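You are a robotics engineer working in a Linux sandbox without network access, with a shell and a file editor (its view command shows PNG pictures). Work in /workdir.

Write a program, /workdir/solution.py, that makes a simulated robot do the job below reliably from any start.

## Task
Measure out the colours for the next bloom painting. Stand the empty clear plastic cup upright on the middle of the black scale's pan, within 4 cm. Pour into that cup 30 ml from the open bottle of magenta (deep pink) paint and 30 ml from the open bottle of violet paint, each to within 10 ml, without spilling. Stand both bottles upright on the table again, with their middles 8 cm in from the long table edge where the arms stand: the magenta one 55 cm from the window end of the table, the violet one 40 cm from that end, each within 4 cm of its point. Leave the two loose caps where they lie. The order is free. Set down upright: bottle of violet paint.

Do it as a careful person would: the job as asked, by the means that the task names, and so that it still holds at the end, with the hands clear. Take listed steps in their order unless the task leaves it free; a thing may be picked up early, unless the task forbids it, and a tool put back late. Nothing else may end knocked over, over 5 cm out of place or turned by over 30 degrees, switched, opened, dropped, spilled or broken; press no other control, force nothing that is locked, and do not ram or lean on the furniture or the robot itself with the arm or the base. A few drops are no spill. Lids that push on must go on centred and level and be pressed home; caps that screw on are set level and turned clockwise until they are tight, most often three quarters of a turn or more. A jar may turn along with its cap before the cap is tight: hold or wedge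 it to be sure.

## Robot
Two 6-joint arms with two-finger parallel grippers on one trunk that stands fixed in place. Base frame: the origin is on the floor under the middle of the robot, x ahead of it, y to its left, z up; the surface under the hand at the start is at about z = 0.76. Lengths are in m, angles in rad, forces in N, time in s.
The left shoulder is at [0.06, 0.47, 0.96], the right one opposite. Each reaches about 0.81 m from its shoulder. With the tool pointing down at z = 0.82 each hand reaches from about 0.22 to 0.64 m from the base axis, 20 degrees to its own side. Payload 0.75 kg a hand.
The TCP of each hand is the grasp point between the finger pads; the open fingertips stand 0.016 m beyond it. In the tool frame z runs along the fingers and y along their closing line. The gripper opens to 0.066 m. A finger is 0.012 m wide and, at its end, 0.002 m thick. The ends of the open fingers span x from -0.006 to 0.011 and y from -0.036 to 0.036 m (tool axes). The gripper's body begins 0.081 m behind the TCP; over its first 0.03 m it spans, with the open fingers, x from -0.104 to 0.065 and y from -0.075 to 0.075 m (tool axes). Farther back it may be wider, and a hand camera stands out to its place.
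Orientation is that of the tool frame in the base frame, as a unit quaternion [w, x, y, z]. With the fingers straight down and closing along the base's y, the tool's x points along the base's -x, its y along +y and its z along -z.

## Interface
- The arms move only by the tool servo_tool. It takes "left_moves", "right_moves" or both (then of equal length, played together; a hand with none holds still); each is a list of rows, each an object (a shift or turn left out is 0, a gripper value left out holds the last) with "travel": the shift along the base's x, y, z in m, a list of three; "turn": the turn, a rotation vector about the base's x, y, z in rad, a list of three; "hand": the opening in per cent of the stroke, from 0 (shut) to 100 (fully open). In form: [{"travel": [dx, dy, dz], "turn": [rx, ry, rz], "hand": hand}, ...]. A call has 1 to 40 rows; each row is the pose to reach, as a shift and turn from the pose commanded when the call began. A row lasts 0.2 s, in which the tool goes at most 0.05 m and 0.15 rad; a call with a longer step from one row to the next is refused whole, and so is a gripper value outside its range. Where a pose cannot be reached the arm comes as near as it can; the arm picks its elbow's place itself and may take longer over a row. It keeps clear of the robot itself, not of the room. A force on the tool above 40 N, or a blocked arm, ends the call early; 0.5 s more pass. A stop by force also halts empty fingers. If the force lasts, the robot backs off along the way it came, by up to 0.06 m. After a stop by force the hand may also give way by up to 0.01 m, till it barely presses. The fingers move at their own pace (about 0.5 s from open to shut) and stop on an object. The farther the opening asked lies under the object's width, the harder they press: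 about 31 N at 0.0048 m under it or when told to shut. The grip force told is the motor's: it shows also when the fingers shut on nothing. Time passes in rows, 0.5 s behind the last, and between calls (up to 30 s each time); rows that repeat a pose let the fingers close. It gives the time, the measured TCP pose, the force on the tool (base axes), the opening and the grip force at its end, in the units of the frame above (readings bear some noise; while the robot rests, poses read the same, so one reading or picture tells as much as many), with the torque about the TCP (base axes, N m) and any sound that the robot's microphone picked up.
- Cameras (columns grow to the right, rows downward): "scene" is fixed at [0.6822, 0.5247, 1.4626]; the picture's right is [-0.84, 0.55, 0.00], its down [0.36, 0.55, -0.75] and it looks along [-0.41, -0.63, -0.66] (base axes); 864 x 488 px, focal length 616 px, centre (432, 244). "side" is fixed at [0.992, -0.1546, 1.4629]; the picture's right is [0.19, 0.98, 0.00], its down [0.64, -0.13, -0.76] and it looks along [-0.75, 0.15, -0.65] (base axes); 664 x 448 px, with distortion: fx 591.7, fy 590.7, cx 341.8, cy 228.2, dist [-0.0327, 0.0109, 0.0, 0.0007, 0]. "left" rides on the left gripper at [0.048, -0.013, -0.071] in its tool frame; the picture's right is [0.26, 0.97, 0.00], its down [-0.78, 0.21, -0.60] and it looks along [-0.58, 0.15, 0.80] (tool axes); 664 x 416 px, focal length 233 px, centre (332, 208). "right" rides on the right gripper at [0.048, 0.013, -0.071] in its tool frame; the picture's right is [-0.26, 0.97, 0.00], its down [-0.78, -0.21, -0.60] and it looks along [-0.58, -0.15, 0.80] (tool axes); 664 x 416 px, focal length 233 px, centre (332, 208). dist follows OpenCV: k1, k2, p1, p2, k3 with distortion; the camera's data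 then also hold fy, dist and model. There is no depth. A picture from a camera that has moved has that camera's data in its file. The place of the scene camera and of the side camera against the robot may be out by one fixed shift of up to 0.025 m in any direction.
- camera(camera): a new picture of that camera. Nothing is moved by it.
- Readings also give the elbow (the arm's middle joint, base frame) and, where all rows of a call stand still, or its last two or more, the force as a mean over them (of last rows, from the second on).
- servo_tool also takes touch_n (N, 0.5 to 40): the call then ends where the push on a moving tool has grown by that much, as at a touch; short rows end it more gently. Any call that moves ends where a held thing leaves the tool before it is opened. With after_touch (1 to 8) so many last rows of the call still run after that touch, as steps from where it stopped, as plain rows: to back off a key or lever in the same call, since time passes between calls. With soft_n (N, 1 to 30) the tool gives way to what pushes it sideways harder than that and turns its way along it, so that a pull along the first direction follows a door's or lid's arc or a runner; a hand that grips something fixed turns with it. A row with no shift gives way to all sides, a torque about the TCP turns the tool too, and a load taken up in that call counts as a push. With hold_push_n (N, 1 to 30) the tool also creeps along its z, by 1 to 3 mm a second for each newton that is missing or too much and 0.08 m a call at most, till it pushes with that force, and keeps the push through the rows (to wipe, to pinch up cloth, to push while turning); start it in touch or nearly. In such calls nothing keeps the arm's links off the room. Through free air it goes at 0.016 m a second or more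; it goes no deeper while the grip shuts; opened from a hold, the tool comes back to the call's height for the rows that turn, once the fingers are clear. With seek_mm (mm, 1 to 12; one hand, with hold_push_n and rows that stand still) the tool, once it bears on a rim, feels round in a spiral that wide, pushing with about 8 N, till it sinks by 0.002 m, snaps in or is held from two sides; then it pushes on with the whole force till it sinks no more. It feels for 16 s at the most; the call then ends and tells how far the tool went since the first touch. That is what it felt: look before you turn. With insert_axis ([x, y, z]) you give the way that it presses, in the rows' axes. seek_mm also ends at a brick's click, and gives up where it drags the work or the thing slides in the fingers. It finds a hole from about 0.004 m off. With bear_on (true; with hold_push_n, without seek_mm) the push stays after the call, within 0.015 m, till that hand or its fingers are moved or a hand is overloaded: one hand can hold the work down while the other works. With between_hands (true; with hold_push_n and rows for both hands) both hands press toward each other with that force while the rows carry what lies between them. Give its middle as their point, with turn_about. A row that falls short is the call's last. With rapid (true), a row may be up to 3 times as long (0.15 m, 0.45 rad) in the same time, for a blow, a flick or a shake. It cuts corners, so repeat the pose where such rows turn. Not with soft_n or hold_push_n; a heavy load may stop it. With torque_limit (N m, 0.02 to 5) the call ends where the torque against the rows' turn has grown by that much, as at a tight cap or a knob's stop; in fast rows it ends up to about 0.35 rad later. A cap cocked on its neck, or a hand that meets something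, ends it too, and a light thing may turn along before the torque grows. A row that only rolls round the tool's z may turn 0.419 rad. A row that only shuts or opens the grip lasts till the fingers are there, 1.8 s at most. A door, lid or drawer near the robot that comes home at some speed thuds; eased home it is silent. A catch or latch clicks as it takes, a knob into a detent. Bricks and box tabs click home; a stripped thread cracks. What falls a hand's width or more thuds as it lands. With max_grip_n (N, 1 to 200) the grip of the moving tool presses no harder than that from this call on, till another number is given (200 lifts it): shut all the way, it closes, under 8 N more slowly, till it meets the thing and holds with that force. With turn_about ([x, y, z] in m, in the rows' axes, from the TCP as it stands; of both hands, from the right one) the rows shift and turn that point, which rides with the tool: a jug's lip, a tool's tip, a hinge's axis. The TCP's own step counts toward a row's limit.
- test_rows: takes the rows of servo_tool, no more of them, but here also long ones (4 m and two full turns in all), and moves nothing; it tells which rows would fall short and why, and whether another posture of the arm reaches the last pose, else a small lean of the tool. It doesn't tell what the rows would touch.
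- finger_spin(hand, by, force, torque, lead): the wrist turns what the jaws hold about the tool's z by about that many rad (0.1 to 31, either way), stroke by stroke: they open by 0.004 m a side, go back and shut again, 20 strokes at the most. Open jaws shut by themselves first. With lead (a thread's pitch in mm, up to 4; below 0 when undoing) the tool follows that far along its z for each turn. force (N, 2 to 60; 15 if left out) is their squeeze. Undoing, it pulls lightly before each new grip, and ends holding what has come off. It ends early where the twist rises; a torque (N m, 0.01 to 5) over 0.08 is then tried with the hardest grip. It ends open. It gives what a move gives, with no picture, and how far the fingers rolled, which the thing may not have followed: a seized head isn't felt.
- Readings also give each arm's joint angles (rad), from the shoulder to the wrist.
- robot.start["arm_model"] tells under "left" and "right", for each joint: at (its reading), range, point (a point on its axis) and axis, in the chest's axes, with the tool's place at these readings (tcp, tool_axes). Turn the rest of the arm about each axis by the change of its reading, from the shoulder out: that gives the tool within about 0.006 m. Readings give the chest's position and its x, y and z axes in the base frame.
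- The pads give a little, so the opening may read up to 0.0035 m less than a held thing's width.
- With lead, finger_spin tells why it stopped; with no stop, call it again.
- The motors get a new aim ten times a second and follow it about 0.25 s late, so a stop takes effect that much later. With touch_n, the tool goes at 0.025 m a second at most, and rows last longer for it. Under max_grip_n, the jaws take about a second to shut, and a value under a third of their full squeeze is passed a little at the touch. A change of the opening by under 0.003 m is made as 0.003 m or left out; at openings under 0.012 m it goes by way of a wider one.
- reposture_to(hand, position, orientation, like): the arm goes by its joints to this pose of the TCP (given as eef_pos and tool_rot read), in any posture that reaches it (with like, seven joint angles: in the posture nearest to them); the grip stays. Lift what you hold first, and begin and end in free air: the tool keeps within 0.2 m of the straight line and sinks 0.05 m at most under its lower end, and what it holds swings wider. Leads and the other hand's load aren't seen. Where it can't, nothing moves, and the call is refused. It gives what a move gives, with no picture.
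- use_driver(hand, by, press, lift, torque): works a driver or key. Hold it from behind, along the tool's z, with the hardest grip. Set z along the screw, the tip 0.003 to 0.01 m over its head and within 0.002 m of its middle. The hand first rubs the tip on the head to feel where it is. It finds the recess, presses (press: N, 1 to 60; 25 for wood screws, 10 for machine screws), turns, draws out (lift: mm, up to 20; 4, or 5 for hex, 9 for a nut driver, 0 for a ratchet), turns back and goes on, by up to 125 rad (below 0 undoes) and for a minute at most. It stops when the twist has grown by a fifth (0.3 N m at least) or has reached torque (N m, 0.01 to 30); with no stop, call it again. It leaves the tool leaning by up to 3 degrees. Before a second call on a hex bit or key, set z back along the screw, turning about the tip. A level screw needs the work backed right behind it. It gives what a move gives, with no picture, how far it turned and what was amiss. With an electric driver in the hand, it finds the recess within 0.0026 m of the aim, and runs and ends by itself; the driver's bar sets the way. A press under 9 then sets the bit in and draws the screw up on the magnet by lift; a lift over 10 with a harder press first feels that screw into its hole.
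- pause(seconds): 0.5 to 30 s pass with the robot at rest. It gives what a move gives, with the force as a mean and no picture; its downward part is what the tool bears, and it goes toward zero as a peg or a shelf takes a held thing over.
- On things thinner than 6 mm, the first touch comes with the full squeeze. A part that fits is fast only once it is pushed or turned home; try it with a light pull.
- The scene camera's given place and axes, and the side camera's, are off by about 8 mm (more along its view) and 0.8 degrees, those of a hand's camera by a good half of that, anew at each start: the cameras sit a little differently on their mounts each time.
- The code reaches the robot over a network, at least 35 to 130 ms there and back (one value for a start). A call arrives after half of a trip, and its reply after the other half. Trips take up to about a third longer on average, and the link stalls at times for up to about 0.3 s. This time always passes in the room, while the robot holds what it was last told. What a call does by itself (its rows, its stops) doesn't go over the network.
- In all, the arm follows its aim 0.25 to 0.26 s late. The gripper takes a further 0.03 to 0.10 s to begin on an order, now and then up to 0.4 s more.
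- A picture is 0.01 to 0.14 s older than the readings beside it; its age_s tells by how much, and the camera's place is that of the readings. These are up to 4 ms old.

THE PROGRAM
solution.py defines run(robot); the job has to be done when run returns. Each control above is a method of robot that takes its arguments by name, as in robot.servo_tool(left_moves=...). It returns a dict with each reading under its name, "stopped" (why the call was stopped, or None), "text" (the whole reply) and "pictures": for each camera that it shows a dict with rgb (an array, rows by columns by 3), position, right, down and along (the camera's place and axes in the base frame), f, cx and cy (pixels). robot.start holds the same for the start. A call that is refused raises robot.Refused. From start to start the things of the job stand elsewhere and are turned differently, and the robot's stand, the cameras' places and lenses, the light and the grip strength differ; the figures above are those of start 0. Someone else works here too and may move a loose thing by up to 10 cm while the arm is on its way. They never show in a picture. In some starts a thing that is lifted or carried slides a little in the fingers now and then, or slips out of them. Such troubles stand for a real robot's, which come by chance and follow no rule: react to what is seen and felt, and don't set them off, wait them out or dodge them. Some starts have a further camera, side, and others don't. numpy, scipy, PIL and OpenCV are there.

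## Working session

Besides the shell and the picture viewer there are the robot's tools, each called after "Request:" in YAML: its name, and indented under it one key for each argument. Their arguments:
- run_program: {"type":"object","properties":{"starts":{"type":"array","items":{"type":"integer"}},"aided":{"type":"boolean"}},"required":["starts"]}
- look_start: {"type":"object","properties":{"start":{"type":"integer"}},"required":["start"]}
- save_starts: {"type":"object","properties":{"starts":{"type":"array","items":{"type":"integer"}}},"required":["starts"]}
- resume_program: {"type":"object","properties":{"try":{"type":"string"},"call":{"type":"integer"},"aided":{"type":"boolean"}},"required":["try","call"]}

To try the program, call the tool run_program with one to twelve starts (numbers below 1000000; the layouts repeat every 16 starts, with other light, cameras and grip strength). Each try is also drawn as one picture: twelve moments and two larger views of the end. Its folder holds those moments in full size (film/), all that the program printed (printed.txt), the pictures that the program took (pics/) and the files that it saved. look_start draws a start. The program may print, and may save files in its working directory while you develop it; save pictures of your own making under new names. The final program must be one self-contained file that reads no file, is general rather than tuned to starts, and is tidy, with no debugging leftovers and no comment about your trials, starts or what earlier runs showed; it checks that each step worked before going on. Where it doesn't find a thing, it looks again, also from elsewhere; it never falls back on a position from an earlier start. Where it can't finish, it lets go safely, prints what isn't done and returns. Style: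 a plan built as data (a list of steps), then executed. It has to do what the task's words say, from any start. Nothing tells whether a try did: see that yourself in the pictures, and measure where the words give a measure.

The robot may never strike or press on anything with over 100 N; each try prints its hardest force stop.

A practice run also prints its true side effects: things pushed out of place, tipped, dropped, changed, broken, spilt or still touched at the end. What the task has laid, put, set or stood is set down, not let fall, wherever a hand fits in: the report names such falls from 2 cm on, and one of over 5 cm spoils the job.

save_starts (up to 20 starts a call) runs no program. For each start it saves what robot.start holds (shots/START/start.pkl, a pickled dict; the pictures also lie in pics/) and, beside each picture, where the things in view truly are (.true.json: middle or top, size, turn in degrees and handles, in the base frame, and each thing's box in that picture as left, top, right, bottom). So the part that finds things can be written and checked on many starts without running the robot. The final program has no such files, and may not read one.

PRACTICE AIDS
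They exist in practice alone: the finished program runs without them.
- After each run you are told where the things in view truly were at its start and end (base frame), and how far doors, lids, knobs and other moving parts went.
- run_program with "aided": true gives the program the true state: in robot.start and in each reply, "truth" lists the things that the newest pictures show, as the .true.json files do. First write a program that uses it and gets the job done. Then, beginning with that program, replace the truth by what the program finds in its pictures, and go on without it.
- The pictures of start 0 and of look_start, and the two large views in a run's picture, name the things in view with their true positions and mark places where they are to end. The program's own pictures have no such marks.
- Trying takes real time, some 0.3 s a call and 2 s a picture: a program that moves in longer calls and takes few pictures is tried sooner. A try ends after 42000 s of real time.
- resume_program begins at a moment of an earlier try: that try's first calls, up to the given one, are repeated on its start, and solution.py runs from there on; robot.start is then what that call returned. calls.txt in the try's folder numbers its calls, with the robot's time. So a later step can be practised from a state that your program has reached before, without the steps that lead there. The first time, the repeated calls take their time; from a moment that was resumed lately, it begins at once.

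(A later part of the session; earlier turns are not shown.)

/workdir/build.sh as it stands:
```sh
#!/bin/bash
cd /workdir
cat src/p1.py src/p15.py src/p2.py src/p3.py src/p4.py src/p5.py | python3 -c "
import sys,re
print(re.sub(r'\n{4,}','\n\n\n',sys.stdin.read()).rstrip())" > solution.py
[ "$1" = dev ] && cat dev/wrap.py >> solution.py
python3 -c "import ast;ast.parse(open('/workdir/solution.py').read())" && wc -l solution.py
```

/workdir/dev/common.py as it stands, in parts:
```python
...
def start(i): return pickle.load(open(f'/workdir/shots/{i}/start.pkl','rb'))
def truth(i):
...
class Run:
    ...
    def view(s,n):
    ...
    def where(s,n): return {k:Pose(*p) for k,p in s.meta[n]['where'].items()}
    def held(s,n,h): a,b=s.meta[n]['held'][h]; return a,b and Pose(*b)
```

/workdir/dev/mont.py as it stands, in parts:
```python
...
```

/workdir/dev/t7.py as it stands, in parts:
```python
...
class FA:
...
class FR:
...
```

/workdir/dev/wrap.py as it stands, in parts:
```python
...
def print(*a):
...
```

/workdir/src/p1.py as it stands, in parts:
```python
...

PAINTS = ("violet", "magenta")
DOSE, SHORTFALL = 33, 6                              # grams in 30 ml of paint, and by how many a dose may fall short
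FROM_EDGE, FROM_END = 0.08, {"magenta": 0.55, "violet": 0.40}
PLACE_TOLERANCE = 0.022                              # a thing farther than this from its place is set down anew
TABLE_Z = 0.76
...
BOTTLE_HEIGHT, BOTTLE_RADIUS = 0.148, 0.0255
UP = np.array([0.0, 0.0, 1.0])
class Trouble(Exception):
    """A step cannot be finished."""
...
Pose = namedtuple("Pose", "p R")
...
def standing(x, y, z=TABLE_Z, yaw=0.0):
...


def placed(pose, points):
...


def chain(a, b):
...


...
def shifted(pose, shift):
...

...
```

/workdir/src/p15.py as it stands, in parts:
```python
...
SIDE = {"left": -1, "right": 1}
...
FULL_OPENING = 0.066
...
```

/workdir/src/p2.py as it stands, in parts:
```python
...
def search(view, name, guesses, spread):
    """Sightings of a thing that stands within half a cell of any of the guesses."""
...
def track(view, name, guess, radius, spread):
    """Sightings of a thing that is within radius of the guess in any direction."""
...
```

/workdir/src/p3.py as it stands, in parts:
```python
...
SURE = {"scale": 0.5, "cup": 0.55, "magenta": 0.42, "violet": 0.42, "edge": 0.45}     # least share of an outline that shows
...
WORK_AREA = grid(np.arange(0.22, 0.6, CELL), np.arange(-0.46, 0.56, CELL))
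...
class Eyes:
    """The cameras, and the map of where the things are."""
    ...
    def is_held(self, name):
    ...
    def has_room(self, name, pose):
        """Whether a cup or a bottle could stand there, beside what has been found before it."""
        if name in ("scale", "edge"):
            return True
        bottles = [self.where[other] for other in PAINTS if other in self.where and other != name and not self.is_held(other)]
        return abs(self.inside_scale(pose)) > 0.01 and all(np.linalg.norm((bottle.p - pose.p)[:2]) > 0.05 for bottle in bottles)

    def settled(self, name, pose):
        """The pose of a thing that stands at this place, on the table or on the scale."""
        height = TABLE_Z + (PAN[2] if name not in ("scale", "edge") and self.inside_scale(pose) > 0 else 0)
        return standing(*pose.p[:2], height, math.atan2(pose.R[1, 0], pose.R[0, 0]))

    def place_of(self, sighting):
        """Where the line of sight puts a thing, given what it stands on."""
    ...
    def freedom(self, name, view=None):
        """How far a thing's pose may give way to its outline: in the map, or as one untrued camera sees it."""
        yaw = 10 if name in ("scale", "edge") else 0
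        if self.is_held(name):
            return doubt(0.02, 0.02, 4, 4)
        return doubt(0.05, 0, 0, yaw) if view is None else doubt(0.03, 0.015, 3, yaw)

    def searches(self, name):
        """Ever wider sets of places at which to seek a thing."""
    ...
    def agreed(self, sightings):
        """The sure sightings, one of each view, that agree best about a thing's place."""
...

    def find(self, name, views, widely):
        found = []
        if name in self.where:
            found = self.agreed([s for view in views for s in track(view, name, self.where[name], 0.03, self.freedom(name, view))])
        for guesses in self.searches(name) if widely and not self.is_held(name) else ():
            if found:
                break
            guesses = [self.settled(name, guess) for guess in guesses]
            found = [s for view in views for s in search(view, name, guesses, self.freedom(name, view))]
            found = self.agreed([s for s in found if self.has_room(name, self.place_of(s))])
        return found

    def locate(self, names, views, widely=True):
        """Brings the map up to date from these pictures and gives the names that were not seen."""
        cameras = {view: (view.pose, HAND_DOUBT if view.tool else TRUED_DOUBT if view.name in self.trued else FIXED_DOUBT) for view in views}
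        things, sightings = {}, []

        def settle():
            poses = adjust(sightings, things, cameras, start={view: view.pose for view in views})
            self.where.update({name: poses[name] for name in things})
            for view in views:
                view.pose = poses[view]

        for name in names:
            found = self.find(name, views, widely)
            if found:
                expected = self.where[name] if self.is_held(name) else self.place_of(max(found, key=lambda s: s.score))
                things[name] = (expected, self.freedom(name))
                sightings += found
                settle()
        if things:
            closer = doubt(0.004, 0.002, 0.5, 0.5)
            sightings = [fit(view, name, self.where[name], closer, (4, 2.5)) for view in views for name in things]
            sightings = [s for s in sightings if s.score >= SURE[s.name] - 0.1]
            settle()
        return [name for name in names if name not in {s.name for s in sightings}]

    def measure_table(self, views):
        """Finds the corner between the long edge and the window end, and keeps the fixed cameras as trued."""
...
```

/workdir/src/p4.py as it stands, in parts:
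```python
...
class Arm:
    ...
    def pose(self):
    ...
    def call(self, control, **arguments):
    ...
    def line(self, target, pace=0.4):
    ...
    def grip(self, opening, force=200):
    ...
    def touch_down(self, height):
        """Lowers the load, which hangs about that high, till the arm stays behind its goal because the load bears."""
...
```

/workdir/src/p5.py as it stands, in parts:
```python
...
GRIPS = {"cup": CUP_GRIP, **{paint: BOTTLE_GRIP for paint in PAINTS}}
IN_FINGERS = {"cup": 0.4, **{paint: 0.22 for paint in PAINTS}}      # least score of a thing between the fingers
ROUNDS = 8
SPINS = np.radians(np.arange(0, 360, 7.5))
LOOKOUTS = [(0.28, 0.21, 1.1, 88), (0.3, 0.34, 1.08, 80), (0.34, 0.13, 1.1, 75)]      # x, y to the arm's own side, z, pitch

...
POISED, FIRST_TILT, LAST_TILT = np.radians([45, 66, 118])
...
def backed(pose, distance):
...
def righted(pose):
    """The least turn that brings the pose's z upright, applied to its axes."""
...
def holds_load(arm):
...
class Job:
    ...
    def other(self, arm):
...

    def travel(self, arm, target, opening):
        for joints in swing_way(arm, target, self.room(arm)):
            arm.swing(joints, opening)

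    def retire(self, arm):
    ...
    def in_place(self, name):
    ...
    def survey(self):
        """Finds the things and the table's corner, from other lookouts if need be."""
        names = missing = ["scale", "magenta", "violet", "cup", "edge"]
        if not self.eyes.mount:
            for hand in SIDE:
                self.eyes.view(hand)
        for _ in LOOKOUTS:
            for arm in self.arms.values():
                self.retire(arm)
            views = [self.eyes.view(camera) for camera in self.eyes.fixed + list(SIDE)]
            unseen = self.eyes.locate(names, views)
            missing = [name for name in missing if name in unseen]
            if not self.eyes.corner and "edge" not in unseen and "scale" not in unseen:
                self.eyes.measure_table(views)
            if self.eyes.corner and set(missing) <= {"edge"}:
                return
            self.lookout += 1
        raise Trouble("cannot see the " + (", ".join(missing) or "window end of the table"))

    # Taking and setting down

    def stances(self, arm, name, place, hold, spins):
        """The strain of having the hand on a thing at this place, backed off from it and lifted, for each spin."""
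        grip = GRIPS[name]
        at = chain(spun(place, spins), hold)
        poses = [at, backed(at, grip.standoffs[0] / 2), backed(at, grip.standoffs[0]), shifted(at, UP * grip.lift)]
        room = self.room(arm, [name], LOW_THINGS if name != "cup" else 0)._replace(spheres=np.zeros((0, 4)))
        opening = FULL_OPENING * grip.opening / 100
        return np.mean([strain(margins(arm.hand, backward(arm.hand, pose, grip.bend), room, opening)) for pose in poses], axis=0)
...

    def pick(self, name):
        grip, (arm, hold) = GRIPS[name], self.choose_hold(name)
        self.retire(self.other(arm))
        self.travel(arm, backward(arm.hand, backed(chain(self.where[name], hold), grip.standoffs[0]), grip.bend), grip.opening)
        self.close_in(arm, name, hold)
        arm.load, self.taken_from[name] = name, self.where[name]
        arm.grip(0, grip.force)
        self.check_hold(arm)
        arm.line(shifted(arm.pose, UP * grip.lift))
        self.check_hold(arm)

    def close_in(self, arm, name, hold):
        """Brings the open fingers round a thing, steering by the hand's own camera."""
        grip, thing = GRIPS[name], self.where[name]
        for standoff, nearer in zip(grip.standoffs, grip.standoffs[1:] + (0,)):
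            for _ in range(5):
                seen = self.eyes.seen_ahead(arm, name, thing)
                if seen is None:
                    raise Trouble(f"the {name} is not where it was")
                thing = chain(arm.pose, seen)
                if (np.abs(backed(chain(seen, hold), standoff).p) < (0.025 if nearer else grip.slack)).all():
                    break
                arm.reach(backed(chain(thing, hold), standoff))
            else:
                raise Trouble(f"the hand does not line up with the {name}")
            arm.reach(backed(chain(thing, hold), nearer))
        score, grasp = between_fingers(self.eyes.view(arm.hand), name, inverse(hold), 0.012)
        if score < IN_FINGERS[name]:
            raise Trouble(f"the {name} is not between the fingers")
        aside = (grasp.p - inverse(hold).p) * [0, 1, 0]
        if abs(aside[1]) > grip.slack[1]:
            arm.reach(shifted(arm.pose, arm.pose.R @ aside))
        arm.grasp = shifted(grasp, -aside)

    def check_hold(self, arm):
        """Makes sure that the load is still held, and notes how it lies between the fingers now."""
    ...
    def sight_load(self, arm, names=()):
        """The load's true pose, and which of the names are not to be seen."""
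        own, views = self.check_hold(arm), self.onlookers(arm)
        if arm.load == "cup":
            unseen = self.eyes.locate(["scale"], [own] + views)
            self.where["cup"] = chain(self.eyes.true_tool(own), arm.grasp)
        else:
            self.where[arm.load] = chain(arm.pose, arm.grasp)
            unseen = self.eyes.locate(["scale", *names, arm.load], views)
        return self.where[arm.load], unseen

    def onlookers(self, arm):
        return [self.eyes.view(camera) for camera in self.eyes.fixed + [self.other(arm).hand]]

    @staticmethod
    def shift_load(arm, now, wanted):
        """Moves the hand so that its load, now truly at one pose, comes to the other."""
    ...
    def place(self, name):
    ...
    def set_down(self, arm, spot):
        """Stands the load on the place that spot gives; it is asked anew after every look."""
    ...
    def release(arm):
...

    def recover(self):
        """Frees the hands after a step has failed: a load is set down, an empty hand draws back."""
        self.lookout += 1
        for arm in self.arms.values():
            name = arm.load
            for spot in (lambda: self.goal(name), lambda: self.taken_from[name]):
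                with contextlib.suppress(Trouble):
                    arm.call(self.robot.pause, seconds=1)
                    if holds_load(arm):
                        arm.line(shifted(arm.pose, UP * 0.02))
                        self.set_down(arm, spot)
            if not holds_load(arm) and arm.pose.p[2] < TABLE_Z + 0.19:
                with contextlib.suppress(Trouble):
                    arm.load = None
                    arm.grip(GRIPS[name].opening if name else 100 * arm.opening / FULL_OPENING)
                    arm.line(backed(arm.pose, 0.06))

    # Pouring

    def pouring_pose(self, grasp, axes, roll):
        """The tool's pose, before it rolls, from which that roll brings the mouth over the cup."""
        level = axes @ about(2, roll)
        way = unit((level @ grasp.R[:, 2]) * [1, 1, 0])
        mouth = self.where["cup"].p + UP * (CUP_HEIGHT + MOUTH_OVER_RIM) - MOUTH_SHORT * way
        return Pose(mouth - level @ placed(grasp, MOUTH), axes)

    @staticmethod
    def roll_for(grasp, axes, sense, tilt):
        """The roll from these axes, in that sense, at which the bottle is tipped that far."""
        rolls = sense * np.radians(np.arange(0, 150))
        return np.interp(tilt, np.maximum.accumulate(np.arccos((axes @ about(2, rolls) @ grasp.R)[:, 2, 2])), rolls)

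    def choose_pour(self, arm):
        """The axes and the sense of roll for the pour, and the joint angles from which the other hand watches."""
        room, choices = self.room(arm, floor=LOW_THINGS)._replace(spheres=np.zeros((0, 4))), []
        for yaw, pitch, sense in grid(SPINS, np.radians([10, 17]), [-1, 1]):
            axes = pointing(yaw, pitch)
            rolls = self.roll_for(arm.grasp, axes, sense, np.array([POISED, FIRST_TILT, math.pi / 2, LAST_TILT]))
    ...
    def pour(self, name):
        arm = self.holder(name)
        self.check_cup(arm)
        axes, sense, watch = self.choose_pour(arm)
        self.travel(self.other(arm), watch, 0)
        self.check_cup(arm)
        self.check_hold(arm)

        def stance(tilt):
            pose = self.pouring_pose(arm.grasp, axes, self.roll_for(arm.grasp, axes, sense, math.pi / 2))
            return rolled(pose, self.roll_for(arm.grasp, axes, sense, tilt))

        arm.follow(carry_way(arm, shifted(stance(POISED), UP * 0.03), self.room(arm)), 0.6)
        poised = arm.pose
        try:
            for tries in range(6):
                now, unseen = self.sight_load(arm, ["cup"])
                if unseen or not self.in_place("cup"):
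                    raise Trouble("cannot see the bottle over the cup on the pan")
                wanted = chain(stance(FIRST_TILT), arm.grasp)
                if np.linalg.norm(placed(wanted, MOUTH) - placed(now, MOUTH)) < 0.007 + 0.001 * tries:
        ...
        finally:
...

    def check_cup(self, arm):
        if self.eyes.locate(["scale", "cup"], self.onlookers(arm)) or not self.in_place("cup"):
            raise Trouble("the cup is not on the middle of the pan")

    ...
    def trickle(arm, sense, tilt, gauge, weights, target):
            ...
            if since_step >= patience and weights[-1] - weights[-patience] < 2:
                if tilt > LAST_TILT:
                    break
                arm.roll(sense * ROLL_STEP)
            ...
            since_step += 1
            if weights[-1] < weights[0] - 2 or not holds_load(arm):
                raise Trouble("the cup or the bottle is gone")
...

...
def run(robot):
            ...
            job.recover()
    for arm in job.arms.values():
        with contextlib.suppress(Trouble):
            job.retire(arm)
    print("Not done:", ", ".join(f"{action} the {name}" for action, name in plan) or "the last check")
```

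View /workdir/dev/m1.png

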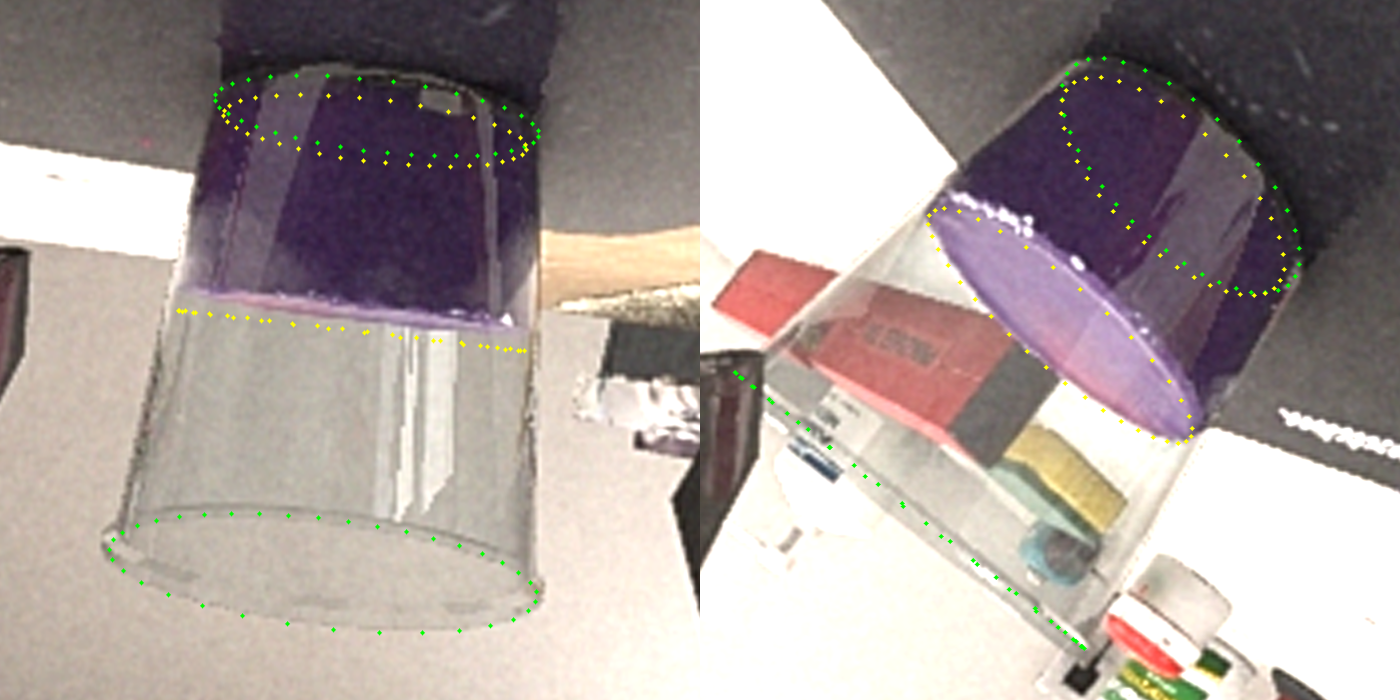

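```bash
cd /workdir; cat > dev/t15.py <<'E'
exec(open('/workdir/dev/common.py').read())
# false sightings in wide searches, over the pictures of a run
for k in sys.argv[1:]:
    r=Run(k); ocr={l[0] for l in r.log if l[1]=='ocr'}; out={}
    e=Eyes.__new__(Eyes); e.arms={}
    ns=[n for n in r.file if n not in ocr and n>10]
    for n in ns[::2]:
        v=r.view(n); e.where=r.where(n); held=[r.held(n,h)[0] for h in SIDE]
        if v.tool and r.held(n,v.name)[0]: continue
        for name in ('cup','violet','magenta'):
            if name in held: continue
            g=[e.settled(name,standing(x,y)) for x,y in WORK_AREA]
            g=[p for p in g if np.linalg.norm((p.p-e.where[name].p)[:2])>0.05]
            for s in search(v,name,g,e.freedom(name,v)):
                p=e.place_of(s); d=np.linalg.norm((p.p-e.where[name].p)[:2])
                if d>0.05 and e.has_room(name,p) and s.score>SURE[name]-0.08: out.setdefault(name,[]).append((round(s.score,2),n,v.name,round(d,2)))
    print(k,len(ns[::2]),{a:sorted(b)[::-1][:4] for a,b in out.items()},flush=True)
E
export OMP_NUM_THREADS=1 OPENBLAS_NUM_THREADS=1; (python3 dev/t15.py 12:1 12:2 12:4 > /tmp/a.txt &  python3 dev/t15.py 12:7 12:8 12:9 > /tmp/b.txt; wait); cat /tmp/a.txt /tmp/b.txt | sed 's/np.float64//g'
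```

```text
Traceback (most recent call last):
  File "/workdir/dev/t15.py", line 13, in <module>
    g=[p for p in g if np.linalg.norm((p.p-e.where[name].p)[:2])>0.05]
                                           ~~~~~~~^^^^^^
KeyError: 'cup'
Traceback (most recent call last):
  File "/workdir/dev/t15.py", line 13, in <module>
    g=[p for p in g if np.linalg.norm((p.p-e.where[name].p)[:2])>0.05]
                                           ~~~~~~~^^^^^^
KeyError: 'cup'
```

```bash
cd /workdir; sed -i 's/if name in held: continue/if name in held or name not in e.where: continue/' dev/t15.py; export OMP_NUM_THREADS=1 OPENBLAS_NUM_THREADS=1; time (python3 dev/t15.py 12:1 12:2 12:4 > /tmp/a.txt &  python3 dev/t15.py 12:7 12:8 12:9 > /tmp/b.txt; wait); cat /tmp/a.txt /tmp/b.txt | sed 's/np.float64//g'
```

```text
12:1 43 {'cup': [(0.9, 214, 'left', (0.06)), (0.83, 78, 'side', (0.1)), (0.82, 73, 'side', (0.1)), (0.82, 73, 'side', (0.1))], 'violet': [(0.46, 52, 'right', (0.1)), (0.46, 52, 'right', (0.09)), (0.43, 245, 'side', (0.07)), (0.43, 240, 'side', (0.07))], 'magenta': [(0.46, 78, 'side', (0.06)), (0.46, 78, 'side', (0.06)), (0.46, 78, 'side', (0.06)), (0.45, 73, 'side', (0.06))]}
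12:2 39 {'cup': [(0.87, 206, 'side', (0.11)), (0.84, 326, 'side', (0.22)), (0.84, 190, 'left', (0.31)), (0.83, 326, 'side', (0.22))], 'violet': [(0.71, 186, 'left', (0.16)), (0.66, 186, 'left', (0.07)), (0.55, 186, 'left', (0.06)), (0.44, 211, 'side', (0.05))], 'magenta': [(0.47, 186, 'left', (0.05)), (0.42, 64, 'side', (0.1)), (0.42, 64, 'side', (0.1)), (0.42, 64, 'side', (0.09))]}
12:4 43 {'magenta': [(0.54, 79, 'side', (0.06)), (0.54, 69, 'side', (0.06)), (0.53, 74, 'side', (0.06)), (0.5, 49, 'right', (0.3))], 'cup': [(0.76, 179, 'left', (0.13)), (0.75, 179, 'left', (0.2)), (0.74, 201, 'scene', (0.1)), (0.72, 295, 'right', (0.14))], 'violet': [(0.46, 53, 'right', (0.71)), (0.39, 53, 'right', (0.62)), (0.38, 49, 'right', (0.13)), (0.35, 53, 'right', (0.36))]}
12:7 39 {'magenta': [(0.49, 63, 'scene', (0.11)), (0.49, 63, 'scene', (0.11)), (0.49, 63, 'scene', (0.11)), (0.43, 218, 'left', (0.09))], 'cup': [(0.89, 70, 'side', (0.07)), (0.86, 225, 'scene', (0.42)), (0.84, 70, 'side', (0.08)), (0.82, 75, 'side', (0.07))], 'violet': [(0.48, 230, 'side', (0.11)), (0.48, 230, 'side', (0.11)), (0.48, 230, 'side', (0.11)), (0.37, 378, 'side', (0.11))]}
12:8 41 {'cup': [(0.77, 70, 'side', (0.32)), (0.76, 70, 'side', (0.31)), (0.75, 335, 'side', (0.27)), (0.72, 354, 'scene', (0.08))], 'magenta': [(0.78, 46, 'right', (0.25)), (0.78, 46, 'right', (0.25)), (0.73, 50, 'right', (0.2)), (0.73, 50, 'right', (0.2))], 'violet': [(0.82, 203, 'left', (0.28)), (0.82, 203, 'left', (0.28)), (0.82, 203, 'left', (0.28)), (0.63, 203, 'left', (0.22))]}
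12:9 38 {'cup': [(0.79, 163, 'scene', (0.36)), (0.77, 211, 'side', (0.43)), (0.75, 199, 'scene', (0.38)), (0.74, 206, 'side', (0.09))], 'magenta': [(0.69, 47, 'right', (0.08)), (0.67, 47, 'right', (0.08)), (0.56, 51, 'right', (0.05)), (0.41, 168, 'scene', (0.12))], 'violet': [(0.46, 211, 'side', (0.07)), (0.45, 211, 'side', (0.07)), (0.45, 211, 'side', (0.07)), (0.45, 206, 'side', (0.07))]}
real	0m53.215s
user	1m41.056s
sys	0m0.586s
```

```bash
cd /workdir; python3 - <<'E'
import re
def sub(f,a,b):
    s=open(f).read(); assert s.count(a)==1,(f,a,s.count(a)); open(f,'w').write(s.replace(a,b))
sub('src/p1.py','DOSE, SHORTFALL = 33, 6 ','DOSE, SHORTFALL = 35, 5 ')
sub('src/p3.py','''    def find(self, name, views, widely):
        found = []
        if name in self.where:
            found = self.agreed([s for view in views for s in track(view, name, self.where[name], 0.03, self.freedom(name, view))])
        for guesses in self.searches(name) if widely and not self.is_held(name) else ():
            if found:
                break
            guesses = [self.settled(name, guess) for guess in guesses]
            found = [s for view in views for s in search(view, name, guesses, self.freedom(name, view))]
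            found = self.agreed([s for s in found if self.has_room(name, self.place_of(s))])
        return found

    def locate(self, names, views, widely=True):''','''    def find(self, name, views, enough):
        """Sightings of a thing at its known place or, if there are not enough of those, wherever two cameras agree on it."""
        known = []
        if name in self.where:
            known = self.agreed([s for view in views for s in track(view, name, self.where[name], 0.03, self.freedom(name, view))])
        for guesses in self.searches(name) if len(known) < enough and not self.is_held(name) else ():
            guesses = [self.settled(name, guess) for guess in guesses]
            found = [s for view in views for s in search(view, name, guesses, self.freedom(name, view))]
            found = self.agreed([s for s in found if self.has_room(name, self.place_of(s))])
            if len(found) >= (2 if name in LOOSE else 1):
                return found
        return known

    def locate(self, names, views, enough=1):''')
sub('src/p3.py','found = self.find(name, views, widely)','found = self.find(name, views, enough)')
sub('src/p3.py','''        if name in ("scale", "edge"):
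            return True''','''        if name not in LOOSE:
            return True''')
sub('src/p3.py','''PAN[2] if name not in ("scale", "edge") and''','''PAN[2] if name in LOOSE and''')
sub('src/p3.py','''yaw = 10 if name in ("scale", "edge") else 0''','''yaw = 0 if name in LOOSE else 10''')
sub('src/p1.py','''PAINTS = ("violet", "magenta")
''','''PAINTS = ("violet", "magenta")
LOOSE = (*PAINTS, "cup")
''')
E
cat > dev/t16.py <<'E'
exec(open('/workdir/dev/t7.py').read().split('side=int')[0])
side=int(sys.argv[1]); cnt={}
for i in range(40):
    r=FR(i)
    if not side: del r.start['pictures']['side']
    e=Eyes(r,{h:FA(h,r.start) for h in SIDE})
    views=[e.view(c) for c in r.start['pictures']]
    miss=e.locate(['scale','magenta','violet','cup','edge'],views,2)
    if 'edge' not in miss: e.measure_table(views)
    T=truth(i)
    g=placed(e.corner,[.08,.55,0])[:2]-T['table'].p[:2]-[.08,.55] if e.corner else np.nan
    if miss or not e.corner or abs(g).max()>.015 or any(abs(e.where[n].p-T[n].p).max()>.013 for n in T if n in e.where): print(i,miss,{n[:3]:((e.where[n].p-T[n].p)[:2]*1e3).round().astype(int).tolist() for n in T if n in e.where},'goal',np.round(g*1e3),flush=True)
E
export OMP_NUM_THREADS=1 OPENBLAS_NUM_THREADS=1; time (python3 dev/t16.py 0 > /tmp/a.txt &  python3 dev/t16.py 1 > /tmp/b.txt; wait); cat /tmp/a.txt; echo; cat /tmp/b.txt
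```

```text
1 ['magenta'] {'cup': [1, 5], 'sca': [0, 2], 'vio': [0, 0]} goal [-7. -1.]
5 ['magenta'] {'cup': [-3, 8], 'sca': [-3, 5], 'vio': [0, 0]} goal [-8.  3.]
6 [] {'cup': [-3, -7], 'sca': [-2, -10], 'vio': [4, -13], 'mag': [-4, -8]} goal [ -5. -15.]
11 [] {'cup': [14, 3], 'sca': [7, 3], 'vio': [3, -1], 'mag': [13, 5]} goal nan
17 ['magenta'] {'cup': [4, -1], 'sca': [4, -2], 'vio': [6, -4]} goal [-1. -4.]
19 ['magenta'] {'cup': [5, 3], 'sca': [4, -2], 'vio': [6, -5]} goal [ -0. -10.]
22 ['violet'] {'cup': [-2, -10], 'sca': [4, -9], 'mag': [-3, -12]} goal [3. 1.]
23 ['magenta'] {'cup': [5, 3], 'sca': [4, 0], 'vio': [8, -4]} goal [2. 0.]
26 ['magenta'] {'cup': [-2, 7], 'sca': [-6, 4], 'vio': [-4, 0]} goal [-13.  -4.]
27 ['violet'] {'cup': [17, 7], 'sca': [9, 5], 'mag': [15, 9]} goal [ 1. 13.]
33 ['magenta'] {'cup': [5, -1], 'sca': [6, -2], 'vio': [6, -2]} goal [2. 8.]
38 ['magenta'] {'cup': [-2, -10], 'sca': [-1, -10], 'vio': [-6, -8]} goal [-4. 14.]
39 ['magenta'] {'cup': [4, -1], 'sca': [4, -2], 'vio': [6, -6]} goal [-0. -1.]

5 ['magenta'] {'cup': [-4, 5], 'sca': [-5, 2], 'vio': [-4, -1]} goal [-10.   1.]
27 [] {'cup': [13, 2], 'sca': [12, 2], 'vio': [9, 0], 'mag': [14, 4]} goal [5. 4.]
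33 ['magenta'] {'cup': [4, 2], 'sca': [5, 1], 'vio': [6, -2]} goal [ 0. -2.]
38 [] {'cup': [-3, -7], 'sca': [0, -8], 'vio': [-4, -7], 'mag': [-4, -8]} goal [-3. 15.]
real	3m40.997s
user	6m22.511s
sys	0m0.384s
```

```bash
cd /workdir; python3 - <<'E'
def sub(f,a,b):
    s=open(f).read(); assert s.count(a)==1,(f,a,s.count(a)); open(f,'w').write(s.replace(a,b))
s=open('src/p3.py').read()
a=s.index('    def find(self, name, views, enough):'); b=s.index('    def locate(')
s=s[:a]+'''    def find(self, name, views, witnesses):
        """Sightings of a thing at its known place or else at a new one, on which that many cameras must agree."""
        if name in self.where:
            found = self.agreed([s for view in views for s in track(view, name, self.where[name], 0.03, self.freedom(name, view))])
            if found or self.is_held(name):
                return found
        for guesses in self.searches(name):
            guesses = [self.settled(name, guess) for guess in guesses]
            found = [s for view in views for s in search(view, name, guesses, self.freedom(name, view))]
            found = self.agreed([s for s in found if self.has_room(name, self.place_of(s))])
            if len(found) >= (witnesses if name in LOOSE else 1):
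                return found
        return []

'''+s[b:]
s=s.replace('def locate(self, names, views, enough=1):','def locate(self, names, views, witnesses=2):').replace('self.find(name, views, enough)','self.find(name, views, witnesses)')
open('src/p3.py','w').write(s)
f='src/p5.py'
sub(f,'unseen = self.eyes.locate(names, views)\n            missing','unseen = self.eyes.locate(names, views, witnesses=1)\n            missing')
sub(f,'''    def travel(self, arm, target, opening):
        for joints''','''    def travel(self, arm, target, opening):
        if arm.load:
            raise Trouble(f"the {arm.hand} hand still holds the {arm.load}")
        for joints''')
sub(f,'''    # Taking and setting down
''','''    def glance(self):
        """Notes whether any of the standing things has been moved."""
        views = [self.eyes.view(camera) for camera in self.eyes.fixed + [hand for hand, arm in self.arms.items() if not arm.load]]
        self.eyes.locate([name for name in ("scale", *LOOSE) if not self.eyes.is_held(name)], views)

    # Taking and setting down
''')
sub(f,'''    def pick(self, name):
        grip, (arm, hold)''','''    def pick(self, name):
        self.glance()
        grip, (arm, hold)''')
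sub(f,'''                if seen is None:
                    raise''','''                if seen is None:
                    del self.where[name]
                    raise''')
sub(f,'''        self.retire(self.other(arm))
        costs = self.stances''','''        self.glance()
        self.retire(self.other(arm))
        costs = self.stances''')
s=open(f).read()
a=s.index('    def recover(self):'); b=s.index('    # Pouring')
s=s[:a]+'''    def recover(self):
        """Frees the hands after a step has failed: a load is set down, an empty hand draws back and rises."""
        self.lookout += 1
        for arm in self.arms.values():
            with contextlib.suppress(Trouble):
                arm.call(self.robot.pause, seconds=0.5)
                if holds_load(arm):
                    self.unload(arm)
                elif arm.pose.p[2] < TABLE_Z + OVER_BOTTLES:
                    arm.grip(GRIPS[arm.load].opening if arm.load else 100 * arm.opening / FULL_OPENING)
                    arm.load = None
                    arm.line(backed(arm.pose, 0.06))
                    arm.line(shifted(arm.pose, UP * max(TABLE_Z + OVER_BOTTLES - arm.pose.p[2], 0)))
                arm.load = None

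    def unload(self, arm):
        """Sets a load down at its goal or, failing that, where it was taken from."""
        name = arm.load
        arm.line(shifted(arm.pose, UP * 0.02))
        try:
            self.place(name)
        except Trouble:
            if holds_load(arm):
                self.set_down(arm, lambda: self.taken_from[name])

    def give_up(self):
        """Stands any load on what is under it and takes the hands away."""
        for arm in self.arms.values():
            with contextlib.suppress(Trouble):
                if holds_load(arm):
                    now = chain(arm.pose, arm.grasp)
                    self.shift_load(arm, now, Pose(now.p, righted(now)))
                    arm.touch_down(now.p[2] - self.eyes.settled(arm.load, now).p[2])
                    self.release(arm)
                self.retire(arm)

'''+s[b:]
s=s.replace('''    for arm in job.arms.values():
        with contextlib.suppress(Trouble):
            job.retire(arm)
    print("Not''','''    job.give_up()
    print("Not''')
s=s.replace('ROUNDS = 8\n','ROUNDS = 8\nOVER_BOTTLES = BOTTLE_HEIGHT + 0.05\n')
open(f,'w').write(s)
sub(f,'''                if tilt > LAST_TILT:
                    break''','''                if tilt > LAST_TILT or weights[-1] >= target - 3:
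                    break''')
sub(f,'weights[-1] < weights[0] - 2 or','weights[-1] < weights[0] - 4 or')
E
sed -i 's/locate(\[.scale.,.magenta.,.violet.,.cup.,.edge.\],views,2)/locate(["scale","magenta","violet","cup","edge"],views,1)/' dev/t16.py; ./build.sh dev; grep -n "self.where\[" src/p5.py | head -40
```

```text
1507 solution.py
67:        posts = [[*self.where[name].p[:2], radius, self.where[name].p[2] + height] for name, (radius, height) in sizes.items()
97:            return standing(*placed(self.where["scale"], PAN))
104:        return np.linalg.norm((self.where[name].p - self.goal(name).p)[:2]) < PLACE_TOLERANCE
148:                taking = self.stances(arm, name, self.where[name], hold, SPINS)
150:                joints = [backward(arm.hand, chain(spun(place, SPINS), hold), GRIPS[name].bend) for place in (self.where[name], self.goal(name))]
163:        self.travel(arm, backward(arm.hand, backed(chain(self.where[name], hold), grip.standoffs[0]), grip.bend), grip.opening)
165:        arm.load, self.taken_from[name] = name, self.where[name]
173:        grip, thing = GRIPS[name], self.where[name]
178:                    del self.where[name]
210:            self.where["cup"] = chain(self.eyes.true_tool(own), arm.grasp)
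212:            self.where[arm.load] = chain(arm.pose, arm.grasp)
214:        return self.where[arm.load], unseen
245:        self.where[name] = standing(*now.p[:2], spot().p[2])
296:        mouth = self.where["cup"].p + UP * (CUP_HEIGHT + MOUTH_OVER_RIM) - MOUTH_SHORT * way
323:        arm, scale, random, count = self.other(pourer), self.where["scale"], np.random.default_rng(self.lookout), 12000
327:        cup = placed(self.where["cup"], rings([(CUP_FOOT, 0), (CUP_RIM, CUP_HEIGHT)])[::12])
351:        standers = [moved_spheres(self.where[name], LOAD_SPHERES[name]) for name in PAINTS if name != pourer.load]
353:        open_view[:, :4] = sight_gaps(eyes, display, np.vstack([hands, loads, moved_spheres(self.where["cup"], LOAD_SPHERES["cup"])] + standers))
```

```bash
cd /workdir; python3 - <<'E'
def sub(f,a,b):
    s=open(f).read(); assert s.count(a)==1,(f,a,s.count(a)); open(f,'w').write(s.replace(a,b))
f='src/p5.py'
sub(f,'''        """Notes whether any of the standing things has been moved."""
        views = [self.eyes.view(camera) for camera in self.eyes.fixed + [hand for hand, arm in self.arms.items() if not arm.load]]
        self.eyes.locate([name for name in ("scale", *LOOSE) if not self.eyes.is_held(name)], views)
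''','''        """Notes where the standing things are now, and gives the names of those that were not seen."""
        return self.eyes.locate([name for name in ("scale", *LOOSE) if not self.eyes.is_held(name)], self.onlookers())

    def onlookers(self):
        return [self.eyes.view(camera) for camera in self.eyes.fixed + [hand for hand, arm in self.arms.items() if not arm.load]]
''')
sub(f,'''    def onlookers(self, arm):
        return [self.eyes.view(camera) for camera in self.eyes.fixed + [self.other(arm).hand]]

''','')
sub(f,'self.check_hold(arm), self.onlookers(arm)','self.check_hold(arm), self.onlookers()')
sub(f,'''    def check_cup(self, arm):
        if self.eyes.locate(["scale", "cup"], self.onlookers(arm)) or not self.in_place("cup"):
''','''    def check_cup(self):
        if {"scale", "cup"} & set(self.glance()) or not self.in_place("cup"):
''')
s=open(f).read().replace('self.check_cup(arm)','self.check_cup()'); open(f,'w').write(s)
sub(f,'''                if holds_load(arm):
                    now = chain(arm.pose, arm.grasp)
                    self.shift''','''                now = chain(arm.pose, arm.grasp) if holds_load(arm) else None
                if now and self.eyes.has_room(arm.load, now):
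                    self.shift''')
E
./build.sh dev
```

```text
1506 solution.py
```

Request:
run_program:
  starts: [10]
  aided: true

```text
start 10: the program ran to its end; ended at 224 s after 407 calls; force stops 0; side effects: none; picture: runs/014_start10/film.png
truly, at the start (base frame, m): mixing cup middle [0.483, 0.334, 0.796], turned 27.0 degrees; paint scale pan top [0.428, 0.106, 0.778], turned -90.0 degrees; bottle of magenta paint middle [0.292, 0.341, 0.834], turned 175.0 degrees; front of the table top [0.39, -0.17, 0.76], turned -90.0 degrees; bottle of violet paint middle [0.442, -0.101, 0.834], turned 152.0 degrees; paint scale tare button middle [0.324, 0.051, 0.779], slid to -0.0 (shut 0.0, open 0.002); paint scale middle [0.41, 0.106, 0.769], turned -90.0 degrees; lid middle [0.35, 0.4, 0.769], turned -90.0 degrees; lid middle [0.35, -0.35, 0.769], turned -90.0 degrees; spirit level middle [0.535, -0.274, 0.786], turned -90.0 degrees
truly, at the end (base frame, m): mixing cup middle [0.424, 0.111, 0.814], turned -8.0 degrees; paint scale pan top [0.428, 0.106, 0.778], turned -90.0 degrees; bottle of magenta paint middle [0.336, -0.088, 0.834], turned 170.0 degrees; front of the table top [0.39, -0.17, 0.76], turned -90.0 degrees; bottle of violet paint middle [0.334, -0.232, 0.834], turned 177.0 degrees; paint scale tare button middle [0.324, 0.051, 0.779], slid to -0.0 (shut 0.0, open 0.002); paint scale middle [0.41, 0.106, 0.769], turned -90.0 degrees; lid middle [0.35, -0.35, 0.769], turned -90.0 degrees; lid middle [0.35, 0.4, 0.769], turned -90.0 degrees; spirit level middle [0.535, -0.274, 0.786], turned -90.0 degrees
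truly, parts that move: paint scale tare button slides from 0 (shut) to 2 (open) mm: -0 at the start, -0 to -0 on the way, -0 at the end; paint tray turns from 0 (shut) to 360 (open) degrees: 0 at the start, 0 to 0 on the way, 0 at the end; dial turns from 0 (shut) to 355 (open) degrees: 0 at the start, 0 to 0 on the way, 0 at the end; blower switch slides from 0 (shut) to 14 (open) mm: 0 at the start, 0 to 0 on the way, 0 at the end; medium pump slides from 0 (shut) to 13 (open) mm: -0 at the start, -0 to -0 on the way, -0 at the end
#407 Done: 35 g of violet, 35 g of magenta in the cup.
#407 end #407 t=224 cpu=19
```

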